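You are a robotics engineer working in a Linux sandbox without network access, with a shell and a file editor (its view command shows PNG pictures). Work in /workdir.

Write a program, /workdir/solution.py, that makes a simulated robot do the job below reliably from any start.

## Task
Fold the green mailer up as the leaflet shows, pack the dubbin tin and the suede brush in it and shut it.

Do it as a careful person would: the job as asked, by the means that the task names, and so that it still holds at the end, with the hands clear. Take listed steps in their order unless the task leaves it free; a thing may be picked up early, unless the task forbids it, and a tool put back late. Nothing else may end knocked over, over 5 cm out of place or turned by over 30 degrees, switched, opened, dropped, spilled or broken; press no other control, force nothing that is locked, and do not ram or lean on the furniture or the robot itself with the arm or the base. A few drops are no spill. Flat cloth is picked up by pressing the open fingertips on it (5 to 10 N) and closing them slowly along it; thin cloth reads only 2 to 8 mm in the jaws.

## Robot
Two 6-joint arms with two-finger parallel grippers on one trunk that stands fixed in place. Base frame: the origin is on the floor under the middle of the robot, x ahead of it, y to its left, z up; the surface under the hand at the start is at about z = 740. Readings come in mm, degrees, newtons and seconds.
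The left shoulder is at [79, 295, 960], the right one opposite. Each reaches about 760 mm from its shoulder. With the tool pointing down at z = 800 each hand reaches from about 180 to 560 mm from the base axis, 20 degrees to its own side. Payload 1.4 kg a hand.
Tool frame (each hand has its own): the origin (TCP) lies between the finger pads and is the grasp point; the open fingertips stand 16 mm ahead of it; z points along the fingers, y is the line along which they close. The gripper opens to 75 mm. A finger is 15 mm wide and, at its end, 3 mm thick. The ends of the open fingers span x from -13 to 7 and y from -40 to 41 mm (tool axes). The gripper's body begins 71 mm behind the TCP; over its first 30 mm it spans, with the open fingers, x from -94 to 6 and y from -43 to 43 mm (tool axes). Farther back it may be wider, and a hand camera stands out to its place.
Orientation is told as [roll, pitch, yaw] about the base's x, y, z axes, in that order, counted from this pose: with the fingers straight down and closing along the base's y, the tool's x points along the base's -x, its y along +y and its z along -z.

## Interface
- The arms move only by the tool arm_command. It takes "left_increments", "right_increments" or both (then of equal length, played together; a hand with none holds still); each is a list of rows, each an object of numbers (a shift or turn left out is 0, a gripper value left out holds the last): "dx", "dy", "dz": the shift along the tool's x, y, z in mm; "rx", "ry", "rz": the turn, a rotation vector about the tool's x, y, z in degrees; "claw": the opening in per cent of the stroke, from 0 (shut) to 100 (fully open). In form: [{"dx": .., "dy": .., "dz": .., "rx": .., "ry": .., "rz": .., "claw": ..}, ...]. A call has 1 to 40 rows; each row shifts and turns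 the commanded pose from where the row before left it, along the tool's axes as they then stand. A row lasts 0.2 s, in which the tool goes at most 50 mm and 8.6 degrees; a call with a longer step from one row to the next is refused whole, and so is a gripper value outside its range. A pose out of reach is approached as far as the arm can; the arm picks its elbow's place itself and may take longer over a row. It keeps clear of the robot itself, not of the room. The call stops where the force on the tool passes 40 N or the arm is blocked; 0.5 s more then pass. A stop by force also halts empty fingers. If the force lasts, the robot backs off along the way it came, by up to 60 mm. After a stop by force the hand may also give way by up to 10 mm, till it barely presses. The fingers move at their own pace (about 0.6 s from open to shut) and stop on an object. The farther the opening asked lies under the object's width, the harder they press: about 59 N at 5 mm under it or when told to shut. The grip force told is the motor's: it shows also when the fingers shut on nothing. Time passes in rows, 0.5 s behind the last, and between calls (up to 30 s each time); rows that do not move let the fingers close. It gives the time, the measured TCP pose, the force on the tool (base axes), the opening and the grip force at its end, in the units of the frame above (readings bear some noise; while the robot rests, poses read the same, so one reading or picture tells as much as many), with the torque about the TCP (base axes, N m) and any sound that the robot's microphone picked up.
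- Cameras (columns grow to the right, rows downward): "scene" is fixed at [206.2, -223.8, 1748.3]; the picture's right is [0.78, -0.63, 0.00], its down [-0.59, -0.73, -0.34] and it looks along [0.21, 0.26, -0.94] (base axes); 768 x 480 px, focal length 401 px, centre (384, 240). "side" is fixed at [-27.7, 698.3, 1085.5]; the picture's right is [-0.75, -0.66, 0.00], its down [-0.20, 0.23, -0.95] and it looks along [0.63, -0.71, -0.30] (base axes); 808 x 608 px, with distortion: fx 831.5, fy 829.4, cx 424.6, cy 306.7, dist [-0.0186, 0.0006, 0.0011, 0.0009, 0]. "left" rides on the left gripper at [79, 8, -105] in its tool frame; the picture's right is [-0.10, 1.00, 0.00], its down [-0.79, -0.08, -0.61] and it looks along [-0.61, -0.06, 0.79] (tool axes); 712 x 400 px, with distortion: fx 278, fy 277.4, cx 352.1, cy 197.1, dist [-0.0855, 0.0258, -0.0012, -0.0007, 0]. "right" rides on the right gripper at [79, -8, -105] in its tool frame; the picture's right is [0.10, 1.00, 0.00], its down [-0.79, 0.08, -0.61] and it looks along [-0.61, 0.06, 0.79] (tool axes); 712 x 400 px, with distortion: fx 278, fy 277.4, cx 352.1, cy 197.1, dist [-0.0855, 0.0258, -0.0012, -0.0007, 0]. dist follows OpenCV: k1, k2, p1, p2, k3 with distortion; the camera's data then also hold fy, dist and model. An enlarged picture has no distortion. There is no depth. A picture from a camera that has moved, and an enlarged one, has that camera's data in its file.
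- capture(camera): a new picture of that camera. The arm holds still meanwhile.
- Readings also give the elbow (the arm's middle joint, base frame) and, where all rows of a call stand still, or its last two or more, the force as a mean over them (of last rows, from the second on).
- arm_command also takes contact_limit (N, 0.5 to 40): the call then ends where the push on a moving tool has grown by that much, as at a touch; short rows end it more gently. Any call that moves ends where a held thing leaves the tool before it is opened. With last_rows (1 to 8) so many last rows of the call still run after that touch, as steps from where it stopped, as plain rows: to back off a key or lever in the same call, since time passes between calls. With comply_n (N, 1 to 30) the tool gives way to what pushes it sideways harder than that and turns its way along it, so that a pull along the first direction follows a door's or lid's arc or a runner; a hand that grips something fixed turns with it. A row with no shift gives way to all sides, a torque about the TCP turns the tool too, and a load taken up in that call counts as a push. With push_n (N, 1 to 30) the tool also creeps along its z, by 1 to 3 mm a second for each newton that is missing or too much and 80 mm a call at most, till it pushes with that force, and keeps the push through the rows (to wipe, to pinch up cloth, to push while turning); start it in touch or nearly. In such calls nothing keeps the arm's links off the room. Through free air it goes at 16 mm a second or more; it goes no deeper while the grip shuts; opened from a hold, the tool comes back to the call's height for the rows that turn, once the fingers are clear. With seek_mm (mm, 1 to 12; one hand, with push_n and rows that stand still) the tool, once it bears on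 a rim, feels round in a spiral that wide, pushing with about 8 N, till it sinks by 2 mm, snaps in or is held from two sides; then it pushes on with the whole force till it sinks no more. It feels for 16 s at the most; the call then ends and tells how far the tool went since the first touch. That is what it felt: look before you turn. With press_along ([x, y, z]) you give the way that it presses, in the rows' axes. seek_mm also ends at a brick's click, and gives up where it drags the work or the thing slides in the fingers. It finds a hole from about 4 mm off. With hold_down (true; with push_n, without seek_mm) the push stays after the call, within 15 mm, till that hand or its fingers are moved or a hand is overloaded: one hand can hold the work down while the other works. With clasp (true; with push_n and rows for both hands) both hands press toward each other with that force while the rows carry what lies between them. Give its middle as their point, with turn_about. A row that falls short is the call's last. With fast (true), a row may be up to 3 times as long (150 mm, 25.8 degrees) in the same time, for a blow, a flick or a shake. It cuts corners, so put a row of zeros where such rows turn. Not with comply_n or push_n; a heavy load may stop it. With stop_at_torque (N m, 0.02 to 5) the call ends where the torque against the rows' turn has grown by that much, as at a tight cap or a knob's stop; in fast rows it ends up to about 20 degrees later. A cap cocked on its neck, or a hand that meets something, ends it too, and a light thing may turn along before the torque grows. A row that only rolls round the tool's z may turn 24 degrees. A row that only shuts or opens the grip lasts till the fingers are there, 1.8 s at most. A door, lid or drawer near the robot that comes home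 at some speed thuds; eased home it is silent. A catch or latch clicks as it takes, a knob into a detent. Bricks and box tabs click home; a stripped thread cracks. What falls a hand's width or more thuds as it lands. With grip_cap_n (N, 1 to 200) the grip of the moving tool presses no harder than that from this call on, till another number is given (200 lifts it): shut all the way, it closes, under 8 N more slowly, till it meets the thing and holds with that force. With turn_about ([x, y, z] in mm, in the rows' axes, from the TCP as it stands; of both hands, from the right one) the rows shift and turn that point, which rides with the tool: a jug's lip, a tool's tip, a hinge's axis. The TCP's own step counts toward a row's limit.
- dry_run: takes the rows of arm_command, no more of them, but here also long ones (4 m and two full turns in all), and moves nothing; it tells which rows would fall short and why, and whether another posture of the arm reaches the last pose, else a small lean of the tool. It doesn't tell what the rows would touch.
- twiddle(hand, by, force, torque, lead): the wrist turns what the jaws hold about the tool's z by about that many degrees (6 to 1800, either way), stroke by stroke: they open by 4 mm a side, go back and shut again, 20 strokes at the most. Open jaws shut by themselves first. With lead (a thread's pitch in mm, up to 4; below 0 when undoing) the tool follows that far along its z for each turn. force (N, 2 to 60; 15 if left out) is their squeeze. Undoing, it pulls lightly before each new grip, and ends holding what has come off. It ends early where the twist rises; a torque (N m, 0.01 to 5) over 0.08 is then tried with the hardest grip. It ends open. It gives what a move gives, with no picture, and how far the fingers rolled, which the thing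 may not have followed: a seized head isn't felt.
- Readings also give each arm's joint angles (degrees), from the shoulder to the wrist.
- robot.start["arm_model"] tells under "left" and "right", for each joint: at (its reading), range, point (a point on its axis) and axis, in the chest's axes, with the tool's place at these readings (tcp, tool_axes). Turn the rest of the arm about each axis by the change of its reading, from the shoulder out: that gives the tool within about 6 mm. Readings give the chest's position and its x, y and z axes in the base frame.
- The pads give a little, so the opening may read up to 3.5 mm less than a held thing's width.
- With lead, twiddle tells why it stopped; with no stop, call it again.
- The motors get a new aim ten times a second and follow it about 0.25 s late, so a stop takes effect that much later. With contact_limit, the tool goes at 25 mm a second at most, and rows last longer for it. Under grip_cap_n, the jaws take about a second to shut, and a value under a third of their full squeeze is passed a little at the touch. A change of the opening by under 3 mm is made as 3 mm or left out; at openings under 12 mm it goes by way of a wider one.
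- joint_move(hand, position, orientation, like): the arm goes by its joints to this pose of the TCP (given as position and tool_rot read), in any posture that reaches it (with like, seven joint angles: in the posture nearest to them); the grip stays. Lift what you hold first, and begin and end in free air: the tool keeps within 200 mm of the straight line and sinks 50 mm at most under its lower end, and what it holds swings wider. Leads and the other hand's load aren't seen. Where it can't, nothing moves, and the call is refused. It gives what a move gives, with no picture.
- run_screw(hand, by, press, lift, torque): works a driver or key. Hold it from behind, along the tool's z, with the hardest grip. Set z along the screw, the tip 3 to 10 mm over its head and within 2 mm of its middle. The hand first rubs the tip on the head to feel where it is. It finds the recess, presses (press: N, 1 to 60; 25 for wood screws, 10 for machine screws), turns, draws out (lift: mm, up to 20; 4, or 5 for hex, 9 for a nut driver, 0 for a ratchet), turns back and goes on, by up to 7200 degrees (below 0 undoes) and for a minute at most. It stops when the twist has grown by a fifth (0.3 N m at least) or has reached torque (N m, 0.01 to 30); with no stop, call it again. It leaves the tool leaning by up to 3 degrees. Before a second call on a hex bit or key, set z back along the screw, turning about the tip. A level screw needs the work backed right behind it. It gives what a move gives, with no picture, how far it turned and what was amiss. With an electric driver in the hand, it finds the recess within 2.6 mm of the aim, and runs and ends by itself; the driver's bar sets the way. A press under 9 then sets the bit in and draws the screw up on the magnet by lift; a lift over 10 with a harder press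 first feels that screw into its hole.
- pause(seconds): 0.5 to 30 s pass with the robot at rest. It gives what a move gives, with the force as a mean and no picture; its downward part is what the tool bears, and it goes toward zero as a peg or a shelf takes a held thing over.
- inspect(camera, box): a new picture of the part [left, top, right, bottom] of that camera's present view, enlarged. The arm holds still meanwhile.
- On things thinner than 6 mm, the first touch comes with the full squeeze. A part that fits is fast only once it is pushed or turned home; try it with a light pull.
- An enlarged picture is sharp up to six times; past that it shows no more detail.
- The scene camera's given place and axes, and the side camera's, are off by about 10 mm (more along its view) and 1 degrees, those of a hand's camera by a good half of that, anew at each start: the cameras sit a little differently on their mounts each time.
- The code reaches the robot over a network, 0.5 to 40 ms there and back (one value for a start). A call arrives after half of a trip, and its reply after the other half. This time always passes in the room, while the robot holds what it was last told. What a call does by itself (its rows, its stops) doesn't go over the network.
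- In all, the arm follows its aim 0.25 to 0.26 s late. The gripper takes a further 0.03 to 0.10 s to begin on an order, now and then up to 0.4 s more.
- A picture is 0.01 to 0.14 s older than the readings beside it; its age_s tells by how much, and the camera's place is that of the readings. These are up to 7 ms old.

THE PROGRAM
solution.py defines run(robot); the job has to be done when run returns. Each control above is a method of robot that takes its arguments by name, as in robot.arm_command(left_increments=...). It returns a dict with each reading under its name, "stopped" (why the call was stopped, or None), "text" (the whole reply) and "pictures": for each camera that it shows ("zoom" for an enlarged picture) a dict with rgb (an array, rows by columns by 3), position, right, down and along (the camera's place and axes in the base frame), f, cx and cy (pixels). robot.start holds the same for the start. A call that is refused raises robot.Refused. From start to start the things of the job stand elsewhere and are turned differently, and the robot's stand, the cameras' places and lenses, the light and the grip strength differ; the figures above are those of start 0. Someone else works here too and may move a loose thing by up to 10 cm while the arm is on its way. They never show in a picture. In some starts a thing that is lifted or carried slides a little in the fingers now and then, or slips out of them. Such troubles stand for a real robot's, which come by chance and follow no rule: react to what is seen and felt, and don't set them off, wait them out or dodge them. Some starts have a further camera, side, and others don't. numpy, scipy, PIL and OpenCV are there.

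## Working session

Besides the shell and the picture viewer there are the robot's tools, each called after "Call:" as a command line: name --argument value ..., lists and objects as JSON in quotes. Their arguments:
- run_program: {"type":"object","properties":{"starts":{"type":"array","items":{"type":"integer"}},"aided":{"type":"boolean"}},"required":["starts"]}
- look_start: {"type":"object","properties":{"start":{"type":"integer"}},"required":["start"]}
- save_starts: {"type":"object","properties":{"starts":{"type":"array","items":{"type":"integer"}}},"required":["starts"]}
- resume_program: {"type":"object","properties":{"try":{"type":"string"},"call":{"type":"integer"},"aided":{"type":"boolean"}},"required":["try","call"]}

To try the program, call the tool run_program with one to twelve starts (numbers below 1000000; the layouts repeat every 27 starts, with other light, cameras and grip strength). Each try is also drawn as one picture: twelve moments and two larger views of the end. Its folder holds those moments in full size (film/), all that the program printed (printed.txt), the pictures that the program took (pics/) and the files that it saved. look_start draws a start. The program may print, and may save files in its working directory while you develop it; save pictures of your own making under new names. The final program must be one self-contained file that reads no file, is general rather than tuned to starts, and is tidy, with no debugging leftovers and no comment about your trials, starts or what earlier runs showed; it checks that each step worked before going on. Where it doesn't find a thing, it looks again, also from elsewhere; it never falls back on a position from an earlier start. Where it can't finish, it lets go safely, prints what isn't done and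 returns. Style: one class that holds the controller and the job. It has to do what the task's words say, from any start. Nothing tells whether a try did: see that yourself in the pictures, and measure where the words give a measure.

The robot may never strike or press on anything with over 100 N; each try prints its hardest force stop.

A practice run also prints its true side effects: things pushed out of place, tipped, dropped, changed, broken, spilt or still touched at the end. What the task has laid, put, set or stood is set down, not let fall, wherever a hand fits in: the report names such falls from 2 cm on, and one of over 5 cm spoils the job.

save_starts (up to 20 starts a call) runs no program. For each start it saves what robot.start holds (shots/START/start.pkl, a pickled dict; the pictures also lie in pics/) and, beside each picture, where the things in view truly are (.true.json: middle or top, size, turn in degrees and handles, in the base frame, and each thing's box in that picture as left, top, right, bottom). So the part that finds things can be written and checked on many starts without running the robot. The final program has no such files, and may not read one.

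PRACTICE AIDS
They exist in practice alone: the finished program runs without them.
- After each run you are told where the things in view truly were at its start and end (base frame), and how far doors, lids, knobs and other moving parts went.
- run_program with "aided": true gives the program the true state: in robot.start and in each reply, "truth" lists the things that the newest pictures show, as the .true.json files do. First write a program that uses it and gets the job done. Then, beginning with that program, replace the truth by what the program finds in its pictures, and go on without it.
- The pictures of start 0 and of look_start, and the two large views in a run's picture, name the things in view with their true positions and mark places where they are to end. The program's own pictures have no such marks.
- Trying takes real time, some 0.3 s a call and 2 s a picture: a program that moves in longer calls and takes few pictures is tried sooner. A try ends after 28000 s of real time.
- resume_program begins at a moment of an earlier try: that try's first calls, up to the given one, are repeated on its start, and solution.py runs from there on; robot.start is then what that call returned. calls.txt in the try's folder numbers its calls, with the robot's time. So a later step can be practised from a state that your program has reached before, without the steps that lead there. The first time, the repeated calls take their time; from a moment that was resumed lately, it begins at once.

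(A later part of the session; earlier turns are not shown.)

```bash
cd /workdir && cat src/e_survey.py src/f_place.py
```

```text
    # ------------------------------------------------------------ keeping track

    def angle(self, name, side=None):
        return self.state[CREASES[f"{HANDS[side]} {name}" if side else name]]

    def ajar(self):
        """How far the lid stands open."""
        return 180 - self.angle("back") - self.angle("lid")

    def disturb(self, *names, side=None):
        """Note that these creases are about to be bent."""
        self.unsure |= {name if name in CREASES else f"{HANDS[side]} {name}" for name in names}

    def expect(self, angles, side=None):
        """Note where these creases should have come to rest, for the next survey to start from."""
        for name, angle in angles.items():
            self.state[CREASES[name if name in CREASES else f"{HANDS[side]} {name}"]] = angle

    def in_room(self, points, pose=None):
        pose = self.state if pose is None else pose
        return np.asarray(points, float) @ spin(pose[2]).T + (*pose[:2], BENCH)

    def survey(self):
        """Find the mailer's place and folds in the scene camera."""
        for side in sorted(self.busy, key=lambda side: -self.reading(side)[0][2]):
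            self.retire(side)
        self.doubt(POSE, (10, 10, 5))
        self.doubt(list(CREASES.values()), 2)
        for margin, search in ((60, (30, 20)), (130, (130, 60)), (300, (300, 180))):
            view = self.enlarge(self.in_room(self.place_samples(self.state)[0]), margin)
            for thorough in (False, True):
                self.doubt([CREASES[name] for name in self.unsure], 10)
                fit = self.fit_mailer(view, self.unsure, search, thorough) or 0
                self.unsure = self.misfits(view) if fit > GOOD_FIT else set(CREASES)
                if not self.unsure:
                    break
            if fit > GOOD_FIT:
                self.unsure = set()
                return
            self.doubt(POSE, (margin, margin, 30))
        raise LookupError("the mailer cannot be made out")

    def glance(self, side):
        """Set this hand's errors against the mailer from where it now is."""
        self.doubt(POSE, (1.5, 1.5, 0.7))
        self.doubt(ERRORS[side], [0.7] * 3 + [2.5] * 3)
        fit = self.fit_mailer(self.capture(side))
        if fit is not None and fit <= GOOD_FIT and self.tries[self.goal] < 3:
            raise RuntimeError("the mailer is not where it was")
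        self.use_frame(self.state, self.mirror)

    def spot(self, name):
        """Find the tin or the brush: where it last was, else anywhere, else from other places of the arms."""
        if name in self.things:
            last = self.things[name]
            view = self.enlarge(np.array([(*last[:2], BENCH)]), 150)
            contrast, pose = self.find_thing(view, name, last, 90)
            if contrast > 1:
                self.things[name] = pose
                return
        for place in (None, (240, 480), (420, 170), (430, 430)):
            views = [self.scene] if place is None and name not in self.things else []
            if place:
                for side in HANDS:
                    self.place_arm(side, np.array([place[0], -side * place[1], 215.0]))
                    self.busy.add(side)
                    views.append(self.capture(side))
            contrast, pose = max((self.find_thing(view, name, (500, 0), 400) for view in (*views, self.capture())),
                                 key=lambda match: match[0])
            if contrast > 1:
                self.things[name] = pose
                return
        raise LookupError(f"the {name} cannot be found")

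    def check_packed(self, name):
        """Look where a thing has come to lie, and note its place if that is in the box."""
        self.spot(name)
        place = spin(-self.state[2]) @ (self.things[name] - self.state[POSE])
        if (abs(place[:2]) < (82, 52)).all():
            self.contents[name] = place
            del self.things[name]

    def get_bearings(self):
        """Find the blank, tie all three cameras to it, and map the bench."""
        self.scene = self.prepare(self.robot.start["pictures"]["scene"])
        views = [self.scene]
        for side in HANDS:
            self.jaws(side, 75)
            self.place_arm(side, np.array([310.0, -400.0 * side, 215.0]))
        views.append(self.capture())
        if not any((self.fit_mailer(view, search=(300, 180)) or 0) > GOOD_FIT for view in views[::-1]):
            raise LookupError("the mailer cannot be found")
        self.survey()
        for side in HANDS:
            for back in (50, 110, 0):
                centre = self.in_room(BLANK_CENTRE)
                place = (np.clip(centre[0] - back, 290, 430), -side * np.clip(70 - side * centre[1], 10, 250), 150)
                self.use_frame((0, 0, 0))
                self.fly(side, place, lean(0, 0, 180))
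                view = self.capture(side)
                if self.calibrate_mount(side, view) and (self.fit_mailer(view) or 0) > GOOD_FIT:
                    break
                self.survey()
            self.retire(side)
            views += [view, self.capture(side)]
        self.survey()
        for name in THINGS:
            self.spot(name)
        self.map_bench(views)

    def map_bench(self, views):
        """The bench's edges, the room on it, and the places where the mailer is worked on."""
        for view in views:
            self.note_bench(view)
        bare = cv2.morphologyEx(self.bare.astype(np.uint8), cv2.MORPH_OPEN, np.ones((5, 5), np.uint8))
        xs, ys = self.cells[..., 0], self.cells[..., 1]
        self.edge, self.end = xs[bare.sum(1) > 30].min(), ys[:, bare.sum(0) > 25].max()
        movable = np.zeros_like(bare)
        solids = [self.in_room(np.c_[outline, outline[:, 0] * 0]) for *_, outline in PANELS.values()]
        solids += [self.in_room(np.c_[THINGS[name][0], THINGS[name][0][:, 0] * 0], pose)
                   for name, pose in self.things.items()]
        for solid in solids:
            cv2.fillConvexPoly(movable, np.round((solid[:, :2] - ROOM[0]) / CELL).astype(np.int32)[:, ::-1], 1)
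        free = bare | cv2.dilate(movable, np.ones((11, 11), np.uint8)) | (xs < self.edge + 16) | (ys > self.end - 16)
        free = cv2.morphologyEx(free, cv2.MORPH_CLOSE, np.ones((9, 9), np.uint8))
        self.room = cv2.distanceTransform(free, cv2.DIST_L2, 5) * CELL
        blocked = free == 0
        back = xs[blocked & (abs(ys) < 150)].min(initial=900)
        x = min(max(420, self.edge + 100), max(back - BLANK_RADIUS - 20, self.edge + 100))
        right = ys[blocked & (abs(xs - x) < 110) & (ys < -100)].max(initial=-600)
        self.hub = np.array([x, np.clip((self.end + right) / 2, -50, 50)])
        self.desk = np.array([445.0, self.hub[1]])
        places = {1: (x, max(0, right + 405), 180), -1: (x, min(0, self.end - 280), 0)}
        self.lead = min(HANDS, key=lambda side: abs(wrap(places[side][2] - self.state[2]))
                        + 20 * side + 999 * (abs(places[side][1]) > 115))
        self.berth = np.array(places[self.lead])

    def clearance(self, points):
        """How far these points lie from what must stay where it is."""
        return self.pick(self.room, ((points[..., :2] - ROOM[0]) / CELL)[..., ::-1].reshape(-1, 1, 2)).reshape(
            points.shape[:-1])

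    def from_brink(self, points):
        return np.minimum(points[..., 0] - self.edge, self.end - points[..., 1])

    def can_work(self, side, points, rotations, stretch=0):
        """Whether the hand can be at these points of the bench without its camera meeting the trunk."""
        tips = np.concatenate([points[..., :2], points[..., :1] * 0 + BENCH + 10], -1)
        camera = tips + rotations @ (100, 0, -150)
        return (self.overreach(side, tips, rotations) < stretch) & (camera[..., 0] > self.chest[0] + 165)

    # ------------------------------------------------------------ the tin and the brush

    def out_of_the_way(self, points):
        """How far these points lie outside the area that the mailer and the hands at work sweep."""
        def beside(start, end, radius):
            along = np.subtract(end, start)
            share = np.clip((points - start) @ along / (along @ along + 1), 0, 1)
            return np.linalg.norm(points - start - share[..., None] * along, axis=-1) - radius

        gaps = [beside(self.desk + (0, 120), self.desk - (0, 120), 125), beside(self.desk, self.desk, 200)]
        if self.angle("back") < 55:
            gaps.append(beside(self.berth[:2], self.berth[:2] - (0, 170 * self.lead), 125))
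            gaps.append(beside(self.berth[:2], self.desk, 200))
        if self.angle("lid") < 4 > self.angle("back") and not self.at(self.berth, 30, 14):
            gaps.append(beside(self.in_room(BLANK_CENTRE)[:2], self.hub, BLANK_RADIUS))
        return np.min(gaps, 0)

    def grip_ways(self, side, name, points, yaw, tilt):
        """Headings in which the hand might lean to take a thing at these points, and how awkward each is."""
        ways = np.arange(0, 360, 15) if name == "tin" or yaw is None else yaw + np.array([0, 180])
        rotations, points = np.array([lean(way, tilt, way) for way in ways]), points[..., None, :]
        home = self.shoulder(side)[:2] - points
        twist = abs(wrap(ways - np.degrees(np.arctan2(home[..., 1], home[..., 0]))))
        box = self.state[:2] if self.angle("back") > 20 else self.desk
        fit = np.linalg.norm(points + (rotations @ (80, 0, -120))[:, :2] - box, axis=-1) > 160
        fit &= (twist < 95) & self.can_work(side, points, rotations, 0 if yaw is None else 40)
        return ways, np.where(fit, twist + 45 * ~self.can_work(side, points, rotations), np.inf)

    def parking(self, name):
        """The best pose in which to leave a thing, and by how much that beats where it is."""
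        pose, size = self.things[name], THINGS[name][0][:, 0].max()
        side = 1 if pose[1] < self.hub[1] else -1
        points = np.vstack([self.cells[::2, ::2].reshape(-1, 2), pose[:2]])
        ways, strain = self.grip_ways(side, name, points, None, GRIP_TILT)
        seen = self.project(self.scene, *self.camera(self.scene, self.state), np.c_[points, points[:, 0] * 0 + BENCH])
        seen = self.pick(np.ones_like(self.scene["green"]), seen[:, None] + [(-35, -35), (35, 35)]).min(1)
        worth = np.minimum(self.out_of_the_way(points) - size, 25) + 15 * seen
        here = worth[-1] - 40 * np.isinf(self.grip_ways(side, name, pose[:2], pose[2], GRIP_TILT)[1].min())
        fit = (self.clearance(points) > size + 22) & (self.from_brink(points) > size + 18) & (strain.min(1) < 70)
        fit &= -side * (points[:, 1] - self.hub[1]) > 100
        for other in self.things.values():
            fit &= (other is pose) | (np.linalg.norm(points - other[:2], axis=1) > 130)
        worth = np.where(fit, worth - np.linalg.norm(points - pose[:2], axis=1) / 50, -np.inf)
        best = worth.argmax()
        return np.r_[points[best], ways[strain[best].argmin()]], worth[best] - here

    def take(self, side, name, tilts):
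        """Pick a thing up; the frame is then the thing's, with the hand leaning toward its -y."""
        pose = self.things[name]
        for tilt in tilts:
            ways, strain = self.grip_ways(side, name, pose[:2], pose[2], tilt)
            if np.isfinite(strain.min()):
                break
        else:
            return False
        way, rotation = ways[strain.argmin()], wall_hand(0, tilt)
        self.use_frame((*pose[:2], way + 90))
        self.fly(side, [(0, -25, 170), (0, -25, 75)], rotation, 75)
        contrast, seen = self.find_thing(self.capture(side), name, pose, 60)
        across, along, _ = self.basis.T @ (seen - pose)
        if contrast > 0.9 and abs(across) < 20 and abs(along) < 25:
            self.use_frame((*(pose + self.basis @ (across, along / 3, 0))[:2], way + 90))
        elif self.tries[self.goal] < 3:
            raise RuntimeError(f"the {name} is not where it was")
        self.fly(side, (0, 4, 42), rotation)
        self.move(side, (0, 4, 10), step=8, rest=2)
        width = 2 * THINGS[name][0][:, 1].max()
        self.grip(side, 25, width - 5, width + 3)
        self.shift(side, UP * 32, step=12)
        return True

    def set_down(self, side, name, floor):
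        """Lower what the hand holds until it stands."""
        width = 2 * THINGS[name][0][:, 1].max()
        self.check_grip(side, width - 5, width + 3)
        for limit in (4, 7):
            self.move(side, (*self.aim(side)[:2], floor - 4), step=3, contact_limit=limit)
            if self.tip(side)[2] < floor + 17:
                break

    def park(self, name):
        """Set a thing down where it is out of the way and easy to take again."""
        pose = self.parking(name)[0]
        side = 1 if self.things[name][1] < self.hub[1] else -1
        if not self.take(side, name, (GRIP_TILT, 20, 40, 5)):
            self.draw_near(side, name)
            return
        rotation, height = self.attitude(side), self.aim(side)[2]
        self.use_frame((*pose[:2], pose[2] + 90))
        self.move(side, (0, 4, height), rotation, step=22, rest=2)
        self.things[name] = pose
        self.move(side, (0, 4, 24), step=8)
        self.set_down(side, name, 0)
        self.jaws(side, 75)
        self.shift(side, (0, -15, 70))

    def draw_near(self, side, name):
        """Hook the shut fingers behind a thing that is too far to grip, and pull it toward the shoulder."""
        pose = self.things[name]
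        home = self.shoulder(side)[:2] - pose[:2]
        way = np.degrees(np.arctan2(home[1], home[0]))
        self.use_frame((*pose[:2], way))
        skew, depth = (wrap(pose[2] + 90 - way, 180), 17) if name == "brush" else (0, 27)
        if abs(skew) > 62:
            skew, depth = wrap(skew + 90, 180), 47
        hook = UP * 9 - heading(skew) * depth - (26, 0, 0)
        rotation = self.within_reach(side, hook, lean(0, 25, 90 * side))
        self.fly(side, [hook + (120, 0, 140), hook + UP * 45], rotation, 0)
        pull = 130 * heading(skew * 0.6)
        self.move(side, [hook, hook + pull], rotation, step=7, rest=2)
        self.shift(side, UP * 70)
        self.things[name] = pose + self.basis @ pull * 0.8

    def pack(self, name):
        """Lay the brush across the box against its back wall, or the tin in the other half."""
        side = 1 if self.things[name][1] < self.state[1] else -1
        if not self.take(side, name, (GRIP_TILT,)):
            self.park(name)
            return
        self.use_frame(self.state, side)
        half = -np.sign(self.contents["brush"][0] * side) if name == "tin" else 1
        straight = wall_hand(0, GRIP_TILT)
        entry, rotation = ((20, -3), spin(52) @ straight) if name == "brush" else ((half * 30, 2), straight)
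        entry = np.array([*entry, 0]) + rotation @ straight.T @ (0, 4, 0)
        start = self.aim(side)
        self.move(side, (max(start[0], 200), *start[1:]), step=22)
        self.move(side, [(200, -30, start[2]), (165, -30, 80)], straight, step=22, rest=2)
        self.glance(side)
        self.fly(side, [(entry[0] + 30, -20, 80), entry + UP * 76], rotation)
        self.things[name] = self.in_room(entry * (side, 1, 1)) * (1, 1, 0)
        if self.move(side, entry + UP * 24, step=5, contact_limit=7) and self.tip(side)[2] > 34:
            self.move(side, entry + UP * 24, step=5, contact_limit=10)
        if name == "brush":
            self.move(side, [(24, 4, 21), (33, 4, 19), (33, 14, 19)], straight, step=5, rest=2)
        self.set_down(side, name, CARD)
        self.jaws(side, 2 * THINGS[name][0][:, 1].max() + 11)
        self.move(side, [self.aim(side) + (0, -10, 40), (entry[0], -35, 110), (190, -40, 150)])

    # ------------------------------------------------------------ placing the mailer

    def at(self, pose, distance, angle):
        return np.linalg.norm(self.state[:2] - pose[:2]) < distance and abs(wrap(self.state[2] - pose[2])) < angle

    @staticmethod
    def bench_tilt(points):
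        """How far a hand leans toward the robot to work at these points of the bench."""
        return np.clip((points[..., 0] - 300) / 6.5, 0, 36)

    def plan_push(self, angle):
        """The hand, the fingertip's path and the blank's new pose for the longest free turn toward this angle."""
        outline = np.vstack([np.c_[outline, outline[:, 0] * 0] for *_, outline in PANELS.values()])
        best = (0, None)
        for (spot, way), half, side in product(PUSHES, HANDS, HANDS):
            spot, way = np.multiply(spot, (half, 1, 1)), np.multiply(way, (half, 1, 1))
            arm = np.cross(spot - BLANK_CENTRE, way)[2]
            if arm * angle < 0:
                continue
            pivot = BLANK_CENTRE + np.cross(UP, way) * BLANK_GYRATION ** 2 / arm
            path = [self.in_room(spot - way * 20)]
            for swing in np.sign(angle) * np.arange(0, min(abs(angle), 50) + 1, 2):
                pose = np.r_[self.in_room(pivot - spin(swing) @ pivot)[:2], self.state[2] + swing]
                path.append(self.in_room(spot + way * 2, pose))
                tips, centre, card = np.array(path), self.in_room(BLANK_CENTRE, pose), self.in_room(outline, pose)
                gap = min(np.linalg.norm(np.vstack([card, tips])[:, :2] - thing[:2], axis=1).min() - 55
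                          for thing in self.things.values())
                if not (all(self.can_work(side, tip, lean(180, self.bench_tilt(tip), 180), 20) for tip in tips[[0, -1]])
                        and self.from_brink(tips).min() > 18 and self.from_brink(centre) > 60
                        and self.clearance(tips).min() > 50 and self.clearance(card).min() > 12 and gap > -10):
                    break
                worth = abs(swing) - np.linalg.norm(centre[:2] - self.hub) / 15 - abs(tips[0, 1] + 200 * side) / 100
                if abs(swing) >= min(abs(angle) - 2, 16) and (best[1] is None or worth > best[0]):
                    best = worth, (side, tips - UP * BENCH, pose)
        return best[1]

    def turn_blank(self, side, path, pose):
        """Turn the flat blank by pushing its edge with a fingertip that slides on the bench."""
        self.use_frame((0, 0, 0))
        rotations = [lean(180, tilt, 180) for tilt in self.bench_tilt(path)]
        self.fly(side, [path[0] + UP * 170, path[0] + UP * 70], rotations[0], 0)
        self.glance(side)
        self.use_frame((0, 0, 0))
        path = path + UP * self.touch(side, *path[0, :2])
        self.move(side, path[1:], rotations[1:], step=12, rest=2, push_n=3, press_along=self.downward(side))
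        self.state[POSE] = pose
        self.doubt(POSE, (20, 20, 10))
        self.lift(side, UP * 70)

    def drag_blank(self, goal):
        """Slide the mailer to this place, with a fingertip pressed on its base."""
        start = self.in_room((0, 20, -BENCH))
        way = np.r_[goal[:2] - self.state[:2], 0]
        side = 1 if start[1] + way[1] / 2 < 0 else -1
        rotation = lean(180, max(12, self.bench_tilt(np.maximum(start, start + way))), 180)
        self.use_frame((0, 0, 0))
        self.fly(side, [start + UP * 200, start + UP * 70], rotation, 0)
        self.glance(side)
        self.use_frame((0, 0, 0))
        end = start + UP * self.touch(side, *start[:2], CARD) + way + unit(way) * 18
        self.shift(side, UP * 0, rest=3, push_n=8, press_along=self.downward(side))
        self.move(side, end, step=8, rest=2, push_n=8, press_along=self.downward(side))
        self.state[:2] = goal[:2]
        self.doubt(POSE, (20, 20, 5))
        self.lift(side, UP * 70)

    def grip_lid(self, side):
        """Take the tuck flap and the top of the lid together, and hold the lid leaning a little forward."""
        def spot(along):
            turned, shift = self.panel_frames(self.state)["lid"]
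            return turned @ (10, 206.1 + along, CARD / 2) + shift

        mirror = self.mirror
        self.use_frame(self.state, side)
        rotation = tuck_hand(np.clip(99 - self.ajar(), -15, 40), 0, 25)
        self.fly(side, [spot(66) + (60, -6, 15), spot(66) + (30, -6, 0)], rotation, 60)
        self.glance(side)
        self.disturb("lid", "tuck", "back")
        self.move(side, [spot(58) + (25, -4, 0), spot(10) + (4, -3, 0), spot(-16)], rotation, step=10)
        self.steer(side, on_tuck(82, 0, -16) + (10, 0, 0), tuck_hand(9, 0, 25), tries=3)
        self.grip(side, 50, 1.5, 7)
        self.use_frame(self.state, mirror)

    def drop_lid(self, side):
        self.jaws(side, 44)
        self.shift(side, (32 * side * self.mirror, -10, 72))

    def swing_box(self, goal):
        """Slide the standing box to this pose, holding it by its lid."""
        angle = wrap(goal[2] - self.state[2])
        middle = wrap(self.state[2] + angle / 2 + 90)
        side = -np.sign(middle).astype(int) if abs(middle) > 12 else 1 if self.state[1] + goal[1] < 0 else -1
        self.use_frame(self.state)
        self.grip_lid(side)
        way, spot, rotation = self.basis.T @ ((*goal[:2], BENCH) - self.origin), self.tip(side), self.attitude(side)
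        shares = np.linspace(0, 1, int(abs(angle) / 6 + np.linalg.norm(way) / 15) + 3)[1:]
        self.move(side, [way * share + spin(angle * share) @ spot + UP for share in shares],
                  [spin(angle * share) @ rotation for share in shares], rest=2)
        self.state[POSE] = *goal[:2], self.state[2] + angle
        self.use_frame(self.state)
        self.drop_lid(side)
```

```bash
cd /workdir && cat src/c_model.py src/d_vision.py
```

```text
    # ------------------------------------------------------------ the mailer's shape

    def build_model(self):
        """Bounding planes of every panel, and sample points along the edges of both its faces."""
        planes, samples = [], []
        outlines = [outline.astype(np.float32) for *_, outline in PANELS.values()]
        for index, outline in enumerate(outlines):
            planes += [(index, 0, 0, 1, CARD, True), (index, 0, 0, -1, 0, True)]
            for a, b in zip(outline, np.roll(outline, -1, 0)):
                along = unit(b - a)
                out = np.array([along[1], -along[0]])
                beyond = tuple(map(float, (a + b) / 2 + out))
                crease = any(cv2.pointPolygonTest(other, beyond, False) > 0 for other in outlines)
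                grown = out * CARD / 2 * crease
                planes.append((index, *out, 0, out @ (a + grown), crease))
                count = max(1, round(np.linalg.norm(b - a) / 8))
                for share in (np.arange(count) + 0.5) / count:
                    samples += [(index, *(a + (b - a) * share + grown), z, *along, 0) for z in (0, CARD)]
        self.planes, self.samples = np.array(planes), np.array(samples)

    @staticmethod
    def panel_frames(state):
        """Turn and shift of every panel from the flat blank, given the creases' angles."""
        frames = {"base": (np.eye(3), np.zeros(3))}
        bends = turn([np.append(PANELS[name][2], 0) * state[slot] for name, slot in CREASES.items()])
        for name, bend in zip(CREASES, bends):
            rotation, shift = frames[PANELS[name][0]]
            pivot = np.append(PANELS[name][1], CARD / 2)
            frames[name] = (rotation @ bend, rotation @ (pivot - bend @ pivot) + shift)
        return frames

    def place_samples(self, state):
        """Points and directions of the edge samples, and the panels' planes, in the mailer's frame."""
        rotations, shifts = map(np.array, zip(*self.panel_frames(state).values()))
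        own, of_plane = self.samples[:, 0].astype(int), self.planes[:, 0].astype(int)
        points = np.einsum("nij,nj->ni", rotations[own], self.samples[:, 1:4]) + shifts[own]
        tangents = np.einsum("nij,nj->ni", rotations[own], self.samples[:, 4:])
        normals = np.einsum("nij,nj->ni", rotations[of_plane], self.planes[:, 1:4])
        return points, tangents, normals, self.planes[:, 4] + (normals * shifts[of_plane]).sum(1)

    def cast(self, eye, rays, normals, offsets):
        """For each ray: the panel that it meets first (or -1), and whether the spot is green."""
        slope = normals.astype(np.float32) @ rays.T.astype(np.float32) + np.float32(1e-9)
        depth = (offsets - normals @ eye).astype(np.float32)[:, None] / slope
        firsts = np.searchsorted(self.planes[:, 0], np.arange(len(PANELS)))
        entering = np.where(slope < 0, depth, np.float32(0))
        enter = np.maximum.reduceat(entering, firsts)
        leave = np.minimum.reduceat(np.where(slope > 0, depth, np.float32(np.inf)), firsts)
        enter[enter >= leave] = np.inf
        panel, nearest = enter.argmin(0), enter.min(0)
        green = (entering[self.planes[:, 5] > 0] == nearest).any(0)
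        return np.where(np.isfinite(nearest), panel, -1), green

    def green_edges(self, view, state, panels=None):
        """Samples where the picture should pass from green to something else: index, pixel, way out."""
        eye, axes = self.camera_at_mailer(view, state)
        points, tangents, normals, offsets = self.place_samples(state)
        pixels = self.project(view, eye, axes, points)
        along = self.project(view, eye, axes, points + tangents) - pixels
        across = along[:, ::-1] * (1, -1) / (np.linalg.norm(along, axis=1)[:, None] + 1e-9)
        usable = (self.pick(view["clear"], pixels) > 0.5) & ((points - eye) @ axes[:, 2] > 30)
        if panels is not None:
            usable &= np.isin(self.samples[:, 0], [list(PANELS).index(name) for name in panels])
        index = np.flatnonzero(usable)
        probes = np.vstack([pixels[index] + across[index] * step for step in (-0.8, 0.8)])
        panel, green = self.cast(eye, self.rays(view, axes, probes), normals, offsets)
        panel, green = panel.reshape(2, -1), green.reshape(2, -1)
        keep = (green[0] != green[1]) & (panel == self.samples[index, 0]).any(0)
        index = index[keep]
        return index, pixels[index], across[index] * np.where(green[0, keep], 1, -1)[:, None]

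    # ------------------------------------------------------------ pictures

    def prepare(self, picture, side=0):
        """A picture without distortion, with its colour maps and the camera's place on its carrier."""
        f, cx, cy = picture["f"], picture["cx"], picture["cy"]
        rgb = np.ascontiguousarray(picture["rgb"])
        if picture.get("dist") is not None:
            lens = np.array([[f, 0, cx], [0, picture["fy"], cy], [0, 0, 1]])
            rgb = cv2.undistort(rgb, lens, np.array(picture["dist"]), None,
                                np.array([[f, 0, cx], [0, f, cy], [0, 0, 1]]))
        colour = cv2.GaussianBlur(rgb.astype(np.float32), (0, 0), 0.8)
        red, green, blue = colour.transpose(2, 0, 1)
        total, chroma = red + green + blue + 30, colour.max(2) - colour.min(2)
        grey = chroma < 0.2 * colour.max(2) + 3
        arm = cv2.morphologyEx(grey.astype(np.uint8), cv2.MORPH_OPEN, np.ones((7, 7), np.uint8))
        view = {"side": side, "f": f, "centre": np.array([cx, cy]), "colour": colour, "chroma": chroma,
                "green": np.clip(((green - np.maximum(red, blue)) / total - 0.045) / 0.05, -1, 1),
                "clear": 1 - cv2.dilate(arm, np.ones((5, 5), np.uint8)).astype(np.float32),
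                "yellow": (green - blue) / total, "hue": (red - green) / (abs(red - blue) + 10)}
        eye = np.array(picture["position"], float)
        axes = Rotation.from_matrix(np.stack([picture[key] for key in ("right", "down", "along")], 1)).as_matrix()
        if not side:
            return {**view, "carrier": (eye, np.eye(3)), "eye": np.zeros(3), "axes": axes}
        position, rotation = self.reading(side)
        view.update(carrier=(position + rotation @ TIP, rotation), axes=rotation.T @ axes,
                    eye=rotation.T @ (eye - position) - TIP + self.mount[side])
        for sign in (1, -1):
            inner = self.opening(side) / 2 - 2
            finger = [(x, sign * (inner + y), z) for z, xs, thick in FINGER for x in xs for y in (0, thick + 4)]
            hull = cv2.convexHull(self.project(view, view["eye"], view["axes"], np.array(finger)).astype(np.int32))
            cv2.fillConvexPoly(view["clear"], hull, 0)
        return view

    def capture(self, side=0):
        camera = HANDS.get(side, "scene")
        if side:
            self.wait(0.5)
        return self.prepare(self.robot.capture(camera=camera)["pictures"][camera], side)

    def enlarge(self, points, margin):
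        """An enlarged scene picture round these points of the room."""
        eye, axes = self.camera(self.scene, self.state)
        pixels = self.project(self.scene, eye, axes, points)
        margin *= self.scene["f"] / (eye[2] - BENCH)
        size = np.array(self.scene["green"].shape[::-1])
        low, high = np.clip(pixels.min(0) - margin, 0, size - 40), np.clip(pixels.max(0) + margin, 40, size)
        reply = self.robot.inspect(camera="scene", box=[int(value) for value in (*low, *high)])
        return self.prepare(reply["pictures"]["zoom"])

    @staticmethod
    def camera(view, state):
        """Where the camera of this view is in the room."""
        (position, rotation), error = view["carrier"], state[ERRORS[view["side"]]]
        true = rotation @ turn(error[:3])
        return position + rotation @ error[3:] + true @ view["eye"], true @ view["axes"]

    def camera_at_mailer(self, view, state):
        eye, axes = self.camera(view, state)
        back = spin(-state[2])
        return back @ (eye - (*state[:2], BENCH)), back @ axes

    @staticmethod
    def project(view, eye, axes, points):
        local = (points - eye) @ axes
        return view["centre"] + view["f"] * local[..., :2] / np.maximum(local[..., 2:], 1)

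    @staticmethod
    def rays(view, axes, pixels):
        flat = (pixels - view["centre"]) / view["f"]
        return flat @ axes[:, :2].T + axes[:, 2]

    @staticmethod
    def pick(image, pixels):
        """The image's values at these pixels, 0 outside it."""
        if not pixels.size:
            return np.zeros(pixels.shape[:-1])
        grid = np.clip(pixels, -9, 9999).astype(np.float32).reshape(len(pixels), -1, 2)
        return cv2.remap(image, grid, None, cv2.INTER_LINEAR).reshape(pixels.shape[:-1])

    def top_view(self, view, image, low, high, cell, height=0):
        """The image laid onto a level plane, as a grid indexed by x and y from the corner low."""
        xs, ys = np.meshgrid(*(np.arange(a, b, cell) for a, b in zip(low, high)), indexing="ij")
        points = np.stack([xs, ys, np.full(xs.shape, BENCH + height)], -1)
        return self.pick(image, self.project(view, *self.camera(view, self.state), points))

    def shadow(self, view, solids, centre, cell, height=0):
        """The convex solids as the camera sees them on a level plane, in a square grid round centre."""
        eye = self.camera(view, self.state)[0]
        outlines = [(eye + (solid - eye) * (BENCH + height - eye[2]) / (solid[:, 2:] - eye[2]))[:, :2] - centre
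                    for solid in solids]
        half = int((max(abs(outline).max() for outline in outlines) + 14) / cell)
        mask = np.zeros((2 * half + 1, 2 * half + 1), np.uint8)
        for outline in outlines:
            corners = np.round((outline[:, ::-1] / cell + half) * 16).astype(np.int32)
            cv2.fillConvexPoly(mask, cv2.convexHull(corners), 1, shift=4)
        return mask

    @staticmethod
    def best_match(grid, mask, rim):
        """Contrast and cell of the place where the grid is highest on the mask and lowest round it."""
        ring = cv2.dilate(mask, cv2.getStructuringElement(cv2.MORPH_ELLIPSE, (2 * rim + 1,) * 2)) - mask
        kernel = (mask / mask.sum() - ring / ring.sum()).astype(np.float32)
        contrast = cv2.filter2D(grid, -1, kernel, borderType=cv2.BORDER_CONSTANT)
        return contrast.max(), np.array(np.unravel_index(contrast.argmax(), contrast.shape))

    def calibrate_mount(self, side, view):
        """Shift the hand's camera on its mount so that the open fingertips lie where it sees them."""
        rays = []
        for tip in FINGERTIPS:
            column, row = self.project(view, view["eye"], view["axes"], tip).astype(int) - (30, 32)
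            window = view["chroma"][row:row + 70, column:column + 60]
            dull = (window < 0.55 * np.percentile(window[:8], 20)).astype(np.uint8)
            labels = cv2.connectedComponents(cv2.morphologyEx(dull, cv2.MORPH_OPEN, np.ones((2, 2), np.uint8)))[1]
            rows, columns = np.nonzero(labels == np.bincount(labels[-1], labels[-1] > 0).argmax())
            peak = np.array([column + columns[rows <= rows.min() + 2].mean(), row + rows.min()])
            rays.append(self.rays(view, view["axes"], peak))
        depths = np.linalg.lstsq(np.stack([rays[0], -rays[1]], 1), FINGERTIPS[0] - FINGERTIPS[1], rcond=None)[0]
        shift = FINGERTIPS.mean(0) - view["eye"] - depths @ rays / 2
        if np.linalg.norm(shift) > 18:
            return False
        self.mount[side] = self.mount[side] + shift
        view["eye"] = view["eye"] + shift
        return True

    # ------------------------------------------------------------ finding the mailer

    def edge_profiles(self, view, pixels, ways, steps):
        """From -1 to 1: how clearly green ends at these steps along each pixel's way out."""
        spots = pixels[:, None] + ways[:, None] * steps[:, None]
        inside, outside = (self.pick(view["green"], spots + ways[:, None] * step) for step in (-1.5, 1.5))
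        return (inside - outside) / 2 * self.pick(view["clear"], spots)

    def agreement(self, view, state, slack=1.5, panels=None):
        """How many of the expected edges the picture shows, and how many are expected."""
        _, pixels, ways = self.green_edges(view, state, panels)
        strengths = self.edge_profiles(view, pixels, ways, np.arange(-slack, slack + 0.1))
        return np.clip(strengths.max(1, initial=0) / 0.6, 0, 1).sum(), len(pixels)

    def merit(self, view, state, slack=1.5, panels=None):
        shown, expected = self.agreement(view, state, slack, panels)
        return shown - 0.45 * expected

    def align(self, view, state, reaches, panels=None):
        """Draw the model's edges onto the picture's: the new state, and what is then known of it."""
        slots = np.r_[POSE, ERRORS[view["side"]], [] if panels else list(CREASES.values())].astype(int)
        prior = information = np.linalg.inv(self.spread)
        for reach in reaches:
            index, pixels, ways = self.green_edges(view, state, panels)
            if len(index) < 12:
                break
            steps = np.arange(-reach, reach + 0.1, 0.5)
            profiles = self.edge_profiles(view, pixels, ways, steps)
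            best = (profiles * (1 - 0.4 * abs(steps) / reach)).argmax(1)
            peaks = np.maximum(profiles, 0) ** 2 * (abs(steps - steps[best, None]) <= 2)
            gaps, found = peaks @ steps / (peaks.sum(1) + 1e-9), peaks.max(1) > 0.16
            points = self.place_samples(state)[0][index]
            slopes = np.zeros((len(index), len(state)))
            for slot in slots:
                nudged = state + 0.01 * np.eye(len(state))[slot]
                moved = self.place_samples(nudged)[0][index] if slot in CREASES.values() else points
                shifted = self.project(view, *self.camera_at_mailer(view, nudged), moved)
                slopes[:, slot] = ((shifted - pixels) * ways).sum(1) / 0.01
            change = np.zeros(len(state))
            for width in (reach / 2, reach / 4, reach / 6, reach / 8):
                weights = found / (1 + ((gaps - slopes @ change) / max(1, width)) ** 2) / max(1.5, reach / 3) ** 2
                information = prior + slopes.T @ (slopes * weights[:, None])
                change = np.linalg.solve(information, slopes.T @ (weights * gaps) - prior @ (state - self.state))
            state = state + change
        return state, information

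    def search_mailer(self, view, reach, swing):
        """The state with the mailer put where its silhouette best matches the green in the view."""
        low, high = self.state[:2] - reach - 260, self.state[:2] + reach + 260
        grid = self.top_view(view, view["green"] * view["clear"], low, high, CELL)
        points = self.place_samples(self.state)[0]
        matches = []
        for yaw in self.state[2] + np.arange(-swing, swing + 1, 4):
            placed = points @ spin(yaw).T + (*self.state[:2], BENCH)
            solids = [placed[self.samples[:, 0] == index] for index in range(len(PANELS))]
            contrast, cell = self.best_match(grid, self.shadow(view, solids, self.state[:2], CELL), 3)
            matches.append((contrast, *(low + cell * CELL), yaw))
        return np.r_[max(matches)[1:], self.state[3:]]

    def scan_creases(self, view, state, names, slack):
        """The state with these creases at the angles that the picture bears out best."""
        slots, trials = [CREASES[name] for name in names], []
        spans = [(*SPANS[name.split()[-1]], len(names) * (3 if name in LONG_ARMED else 5)) for name in names]
        for angles in (state[slots], *product(*(np.arange(*span) for span in spans))):
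            trial = state.copy()
            trial[slots] = angles
            trials.append((self.merit(view, trial, slack) - abs(trial - self.state)[slots].sum() / 25, trial))
        return max(trials, key=lambda trial: trial[0])[1]

    def misfits(self, view):
        """The creases of the panels whose edges the picture does not show where they are expected."""
        index, pixels, ways = self.green_edges(view, self.state)
        missing = self.edge_profiles(view, pixels, ways, np.arange(-2.5, 2.6)).max(1, initial=0) < 0.3
        names = set()
        for number, (name, (parent, *_)) in enumerate(PANELS.items()):
            own = missing[self.samples[index, 0] == number]
            if own.sum() >= max(6, len(own) / 2):
                names |= {name, parent, name.replace("inner", "outer")}
        return names & set(CREASES)

    def fit_mailer(self, view, unsure=(), search=None, thorough=False):
        """Update the state from a picture, trying the unsure creases over their spans.

        Gives the share of the expected edges that were found, or None where too few are in view.
        """
        loose = set()
        for name, (parent, *_) in PANELS.items():
            if name in unsure or parent in loose:
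                loose.add(name)
        firm = [name for name in PANELS if name not in loose]
        deviations = self.random.multivariate_normal(np.zeros(len(self.state)), self.spread, 6)
        deviations[:, list(CREASES.values())] = 0
        starts = [self.search_mailer(view, *search)] if search else []
        best = None
        for start in (*starts, self.state, *(self.state + deviations)):
            state = self.align(view, start, (24, 16, 10, 6, 3), firm)[0]
            shown, expected = self.agreement(view, state, 2.5, firm)
            if best is None or shown - 0.45 * expected > best[0]:
                best = shown - 0.45 * expected, state
            if shown > 0.85 * expected > 25:
                break
        state = best[1]
        singles = [(name,) for name in CREASES if name in unsure and not name.endswith("top")]
        pairs = [pair for pair in CHAINS if thorough and set(pair) <= set(unsure)]
        for slack, groups in ((4.5, pairs), (3.5, singles), (2.5, singles)):
            for names in groups:
                state = self.scan_creases(view, state, names, slack)
        state, information = self.align(view, state, (8, 5, 3, 3))
        shown, expected = self.agreement(view, state)
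        if expected < 25:
            return None
        if shown > GOOD_FIT * expected:
            self.state, self.spread = state, np.linalg.inv(information)
        return shown / expected

    def doubt(self, slots, amount):
        """Widen the uncertainty of these entries of the state."""
        slots = np.arange(len(self.state))[slots]
        self.spread[slots, slots] += np.square(amount)

    # ------------------------------------------------------------ finding the things and the free bench

    def colour_of(self, view, name):
        """From -1 to 1: how much each pixel looks like the tin, the brush or the bench."""
        yellow, hue = view["yellow"], view["hue"]
        wood = (yellow > 0.06) & (hue > 0.05) & (hue < 0.6)
        if wood.mean() > 0.15 or view["side"] not in self.wood:
            self.wood[view["side"]] = np.median(yellow[wood]), np.median(hue[wood])
        wood_yellow, wood_hue = self.wood[view["side"]]
        dull = np.clip((0.55 * wood_yellow - yellow) / 0.02, -1, 1)
        if name == "tin":
            return np.where(dull > 0, dull * np.clip(0.4 - yellow / 0.06, 0.1, 1), dull).astype(np.float32)
        redder = np.clip((hue - wood_hue - 0.06) / 0.04, -1, 1)
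        if name == "brush":
            return np.where(dull > 0, -0.3, np.minimum(redder, (wood_hue + 0.3 - hue) / 0.04).clip(-1)).astype(np.float32)
        return np.minimum(np.minimum(-dull, -redder), (hue - wood_hue + 0.1) / 0.03).clip(-1).astype(np.float32)

    def find_thing(self, view, name, centre, reach, floor=0):
        """Contrast and pose of the best match for the tin or the brush within reach of centre."""
        outline, heights = THINGS[name]
        image, height = self.colour_of(view, name), floor + np.mean(heights)
        yaws = np.arange(0, 180, 9) if name == "brush" else np.zeros(1)
        for cell in (3.0, 1.0):
            low = np.array(centre[:2]) - reach - 60
            grid = self.top_view(view, image, low, low + 2 * (reach + 60), cell, height)
            matches = []
            for yaw in yaws:
                solid = np.array([(*corner, floor + z) for corner in outline for z in heights]) @ spin(yaw).T
                mask = self.shadow(view, [solid + (*centre[:2], BENCH)], centre[:2], cell, height)
                contrast, place = self.best_match(grid, mask, round(7 / cell))
                matches.append((contrast, *(low + place * cell), yaw))
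            contrast, *centre = max(matches)
            yaws, reach = centre[2] + np.arange(-8, 9, 2) * (name == "brush"), 15
        return contrast, np.array(centre)

    def note_bench(self, view):
        """Add the bare wood that this view shows to the map of the bench."""
        wood = self.top_view(view, self.colour_of(view, "bench"), *ROOM, CELL) > 0
        eye = self.camera(view, self.state)[0]
        self.bare |= wood & (np.linalg.norm(self.cells - eye[:2], axis=-1) < 1.3 * (eye[2] - BENCH))
```

```bash
cd /workdir && cut -c1-260 src/dev.py; cat mk.py
```

```text
import pickle, time, traceback, base64, zlib, sys
np.set_printoptions(precision=1, suppress=True, linewidth=200)
TN={'front':'front wall','back':'back wall','lid':'lid','tuck':'tuck flap'}
for w in ('left','right'): TN.update({f'{w} front ear':f'{w} front ear',f'{w} back ear':f'{w} back ear',f'{w} outer':f'{w} outer wall',f'{w} top':f'{w} wall top',f'{w} inner':f'{w} inner wall',f'{w} wing':f'{w} lid wing'})
SH={n:{'front':'F','back':'B','lid':'lid','tuck':'tk'}.get(n) or ''.join(w[0] for w in n.split()) for n in CREASES}
class Spy:
    def __init__(s,r): s.r=r; s.start=r.start; s.Refused=r.Refused; s.n=0; s.d=None
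    def __getattr__(s,k):
        def f(**kw):
            o=getattr(s.r,k)(**kw); s.n+=1; s.d.note(o); return o
        return f
class Dev(MailerPacker):
    def __init__(s,robot):
        s.f=open('log.txt','w',buffering=1); s.T={}; s.shown={}; s.t=0; s.k=0; s.nv=0; s.goal=''
        spy=Spy(robot); spy.d=s; super().__init__(spy); s.note(robot.start)
    def log(s,*a): print(*a,file=s.f)
    def note(s,r):
        s.t=r.get('t',s.t); s.T.update({t['name']:t for t in r.get('truth',[])})
    def true(s):
        o={SH[k]:round(s.T['green mailer '+n]['now']) for k,n in TN.items() if 'green mailer '+n in s.T}; m=s.T.get('green mailer')
        if m: o['M']='%d,%d,%d'%(*m['centre'][:2],m['yaw'])+(',t%d'%m['tilt'] if m['tilt'] else '')
        return o
    def delta(s):
        now=s.true(); o=' '.join(f'{k}={v}' for k,v in now.items() if v!=s.shown.get(k,0)); s.shown=now; return o
    def line(s,side,tag):
        fr=sys._getframe(2); names=[]
        while fr and fr.f_code.co_name not in('attempt','run'): names.append(fr.f_code.co_name); fr=fr.f_back
        names=[n for n in names[::-1][1:] if n not in('move','shift')]
        f=lambda v:' '.join('%.0f'%(x+0) for x in np.round(v)+0.); a=s.tip(side)
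        F=s.basis.T@np.array(s.reply[HANDS[side]+'_contact_force']); r=s.reply
        s.log(f"  [{s.t:.0f}] {HANDS[side][0]} {'.'.join(names)[:14]}{tag} ({f(a)}) e({f(s.aim(side)-a)}) F({f(F)}) o{s.opening(side):.0f}{' H%.0f'%np.linalg.norm(r[HANDS[-side]+'_contact_force']) if -side in s.busy else ''} |",s.delta(),(r.get('stopped') or '
    def send(s,side,rows,**o):
        try: return super().send(side,rows,**o)
        finally: s.line(side,'')
    def wait(s,t):
        super().wait(t)
        if t>.5: s.log(f'  wait {t} |',s.delta())
    def overlay(s,v,tag):
        im=v['colour'].astype(np.uint8).copy(); i,px,w=s.green_edges(v,s.state); ok=s.edge_profiles(v,px,w,np.arange(-1.5,1.6)).max(1,initial=0)>.35
        for q,k in zip(px,ok): cv2.circle(im,tuple(map(int,q*8)),10,(255,255,0) if k else (255,0,0),-1,cv2.LINE_AA,3)
        cv2.putText(im,f'{s.nv} {tag}',(5,20),0,.6,(255,255,255),2); cv2.imwrite(f'o{s.nv}.jpg',im[...,::-1])
    def prepare(s,p,side=0):
        v=super().prepare(p,side); v['raw']=p; return v
    def fit_mailer(s,v,unsure=(),search=None,thorough=False):
        s.nv+=1; before=(s.state.copy(),s.spread.copy()); t=time.process_time(); side=v['side']
        tip0=side and s.tip(side); q=super().fit_mailer(v,unsure,search,thorough)
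        raw={k:a for k,a in v['raw'].items() if k!='rgb'}; raw['png']=cv2.imencode('.png',np.ascontiguousarray(v['raw']['rgb']))[1]
        pickle.dump(dict(raw=raw,side=side,reply={k:a for k,a in s.reply.items() if k not in('pictures','truth')},mount=s.mount,before=before,unsure=set(unsure),search=search,T=s.T,after=s.state),open(f'f{s.nv}.pkl','wb'))
        s.overlay(v,f"{HANDS.get(side,'scene')} {q or 0:.2f} {s.goal}"); T=s.true(); m=s.T.get('green mailer'); e=''
        if m: e='dM(%.0f %.0f %.1f)'%(*(s.state[:2]-m['centre'][:2]),wrap(s.state[2]-m['yaw']))
        bad=' '.join(f'{SH[n]}:{s.state[k]:.0f}/{T[SH[n]]}' for n,k in CREASES.items() if SH[n] in T and n[-3:] not in('top','ner') and abs(s.state[k]-T[SH[n]])>(3 if n in LONG_ARMED else 7))
        for w in('left','right'):
            a=s.state[CREASES[w+' top']]+s.state[CREASES[w+' inner']]; b=T.get(w[0]+'t',0)+T.get(w[0]+'i',0)
            if abs(a-b)>12: bad+=f' {w[0]}sum:{a:.0f}/{b}'
        s.log(f"{'  ' if side else ' '}fit{s.nv} {HANDS.get(side,'scene')} q{q or 0:.2f}/{s.agreement(v,s.state)[1]} {e}",s.state[ERRORS[side]] if side else '',bad and 'OFF '+bad,('THOROUGH '+','.join(SH[n] for n in unsure)) if thorough else '','%.1fs'%(time.p
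        return q
    def find_thing(s,v,name,c,reach,floor=0):
        o=super().find_thing(v,name,c,reach,floor); t=s.T.get({'tin':'dubbin tin','brush':'suede brush'}[name])
        s.log(f"  find {name} {HANDS.get(v['side'],'scene')} c{o[0]:.2f} {o[1]}",*(['true',t['centre'],t['yaw'],t['tilt']] if t else [])); return o
    def inside(s):
        m=s.T.get('green mailer'); o=''
        for n in ('dubbin tin','suede brush'):
            if m and n in s.T:
                p=spin(-m['yaw'])@(np.array(s.T[n]['centre'])-[*m['centre'][:2],740])
                if abs(p[0])<100 and abs(p[1])<70: o+=' %s(%.0f %.0f %.0f %s)'%(n.split()[1],*p,'%.0f'%wrap(s.T[n]['yaw']-m['yaw']-90,180) if 'brush' in n else '')
        return o
    KEEP=('command','mount','busy','holding','clicks','state','spread','unsure','wood','things','contents','tries','edge','end','room','hub','desk','lead','berth','point','goal','k','nv')
    def get_bearings(s):
        if RESUME:
            D=pickle.loads(zlib.decompress(base64.b64decode(RESUME))); p=D.pop('scene'); p['rgb']=np.zeros(p.pop('shape'),np.uint8); s.__dict__.update(D); s.arms=D['arms']; s.room=s.room.astype(np.float32); s.scene=s.prepare(p); s.reply=s.robot.start; s.desk[0
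        super().get_bearings(); cv2.imwrite('room.png',np.dstack([np.minimum(s.room*3,255),s.bare*90,s.bare*90])[::-1,::-1].astype(np.uint8))
        s.log('BEARINGS edge',s.edge,'end',s.end,'hub',s.hub,'desk',s.desk,'berth',s.berth,'mount',*s.mount.values(),'err',s.state[19:31])
    def next_step(s):
        D={k:getattr(s,k) for k in s.KEEP if hasattr(s,k)}; D['arms']=s.arms; D['room']=np.minimum(s.room,255).astype(np.uint8); p=s.scene['raw']; D['scene']={**{k:a for k,a in p.items() if k!='rgb'},'shape':p['rgb'].shape}
        pickle.dump((s.t,D),open(f's{s.k}.pkl','wb'))
        st=super().next_step(); s.log(f"#{s.k} t{s.t:.1f} [{' '.join(f'{k}={v}' for k,v in s.true().items() if v not in (0,1,-1))}]{s.inside()} ->",st and st[0]); s.k+=1
        if st and STOP and any(w in st[0] for w in STOP.split('|')) or s.k>LAST: raise SystemExit
        return st
def run(robot):
    if RESUME: robot.start.setdefault('arm_model',None); robot.start.setdefault('chest position',[0,0,960])
    d=Dev(robot); t=time.time(); import builtins
    globals()['print']=lambda *a,file=None:builtins.print(*([] if file else ['!!']),*a,file=d.f)
    try: d.run()
    except SystemExit: pass
    except Exception: d.log('!! EXC',traceback.format_exc()[-900:])
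    d.log('END t%.0f calls %d wall %.0f'%(d.t,d.robot.n,time.time()-t))
"""mk.py final | mk.py dev [stop-words] [run step [nsteps]]"""
import sys,glob,pickle,base64,zlib
src=''.join(open(f).read() for f in sorted(glob.glob('src/?_*.py')))
if sys.argv[1]=='dev':
    a=sys.argv[2:]; stop=a[0] if a else ''; res=''; last=200
    if len(a)>1:
        r=glob.glob(f'runs/{a[1]}*')[0]; t,D=pickle.load(open(f'{r}/s{a[2]}.pkl','rb')); res=base64.b64encode(zlib.compress(pickle.dumps(D))).decode()
        if len(a)>3: last=int(a[2])+int(a[3])
        print(r[5:],[l.split()[0] for l in open(r+'/calls.txt') if len(l.split())>1 and l.split()[1]==str(t)])
    src=src[:src.index('\n\ndef run(robot)')]+open('src/dev.py').read()+f'STOP={stop!r}; LAST={last}\nRESUME={res!r}\n'
compile(src,'s','exec'); open('solution.py','w').write(src)
```

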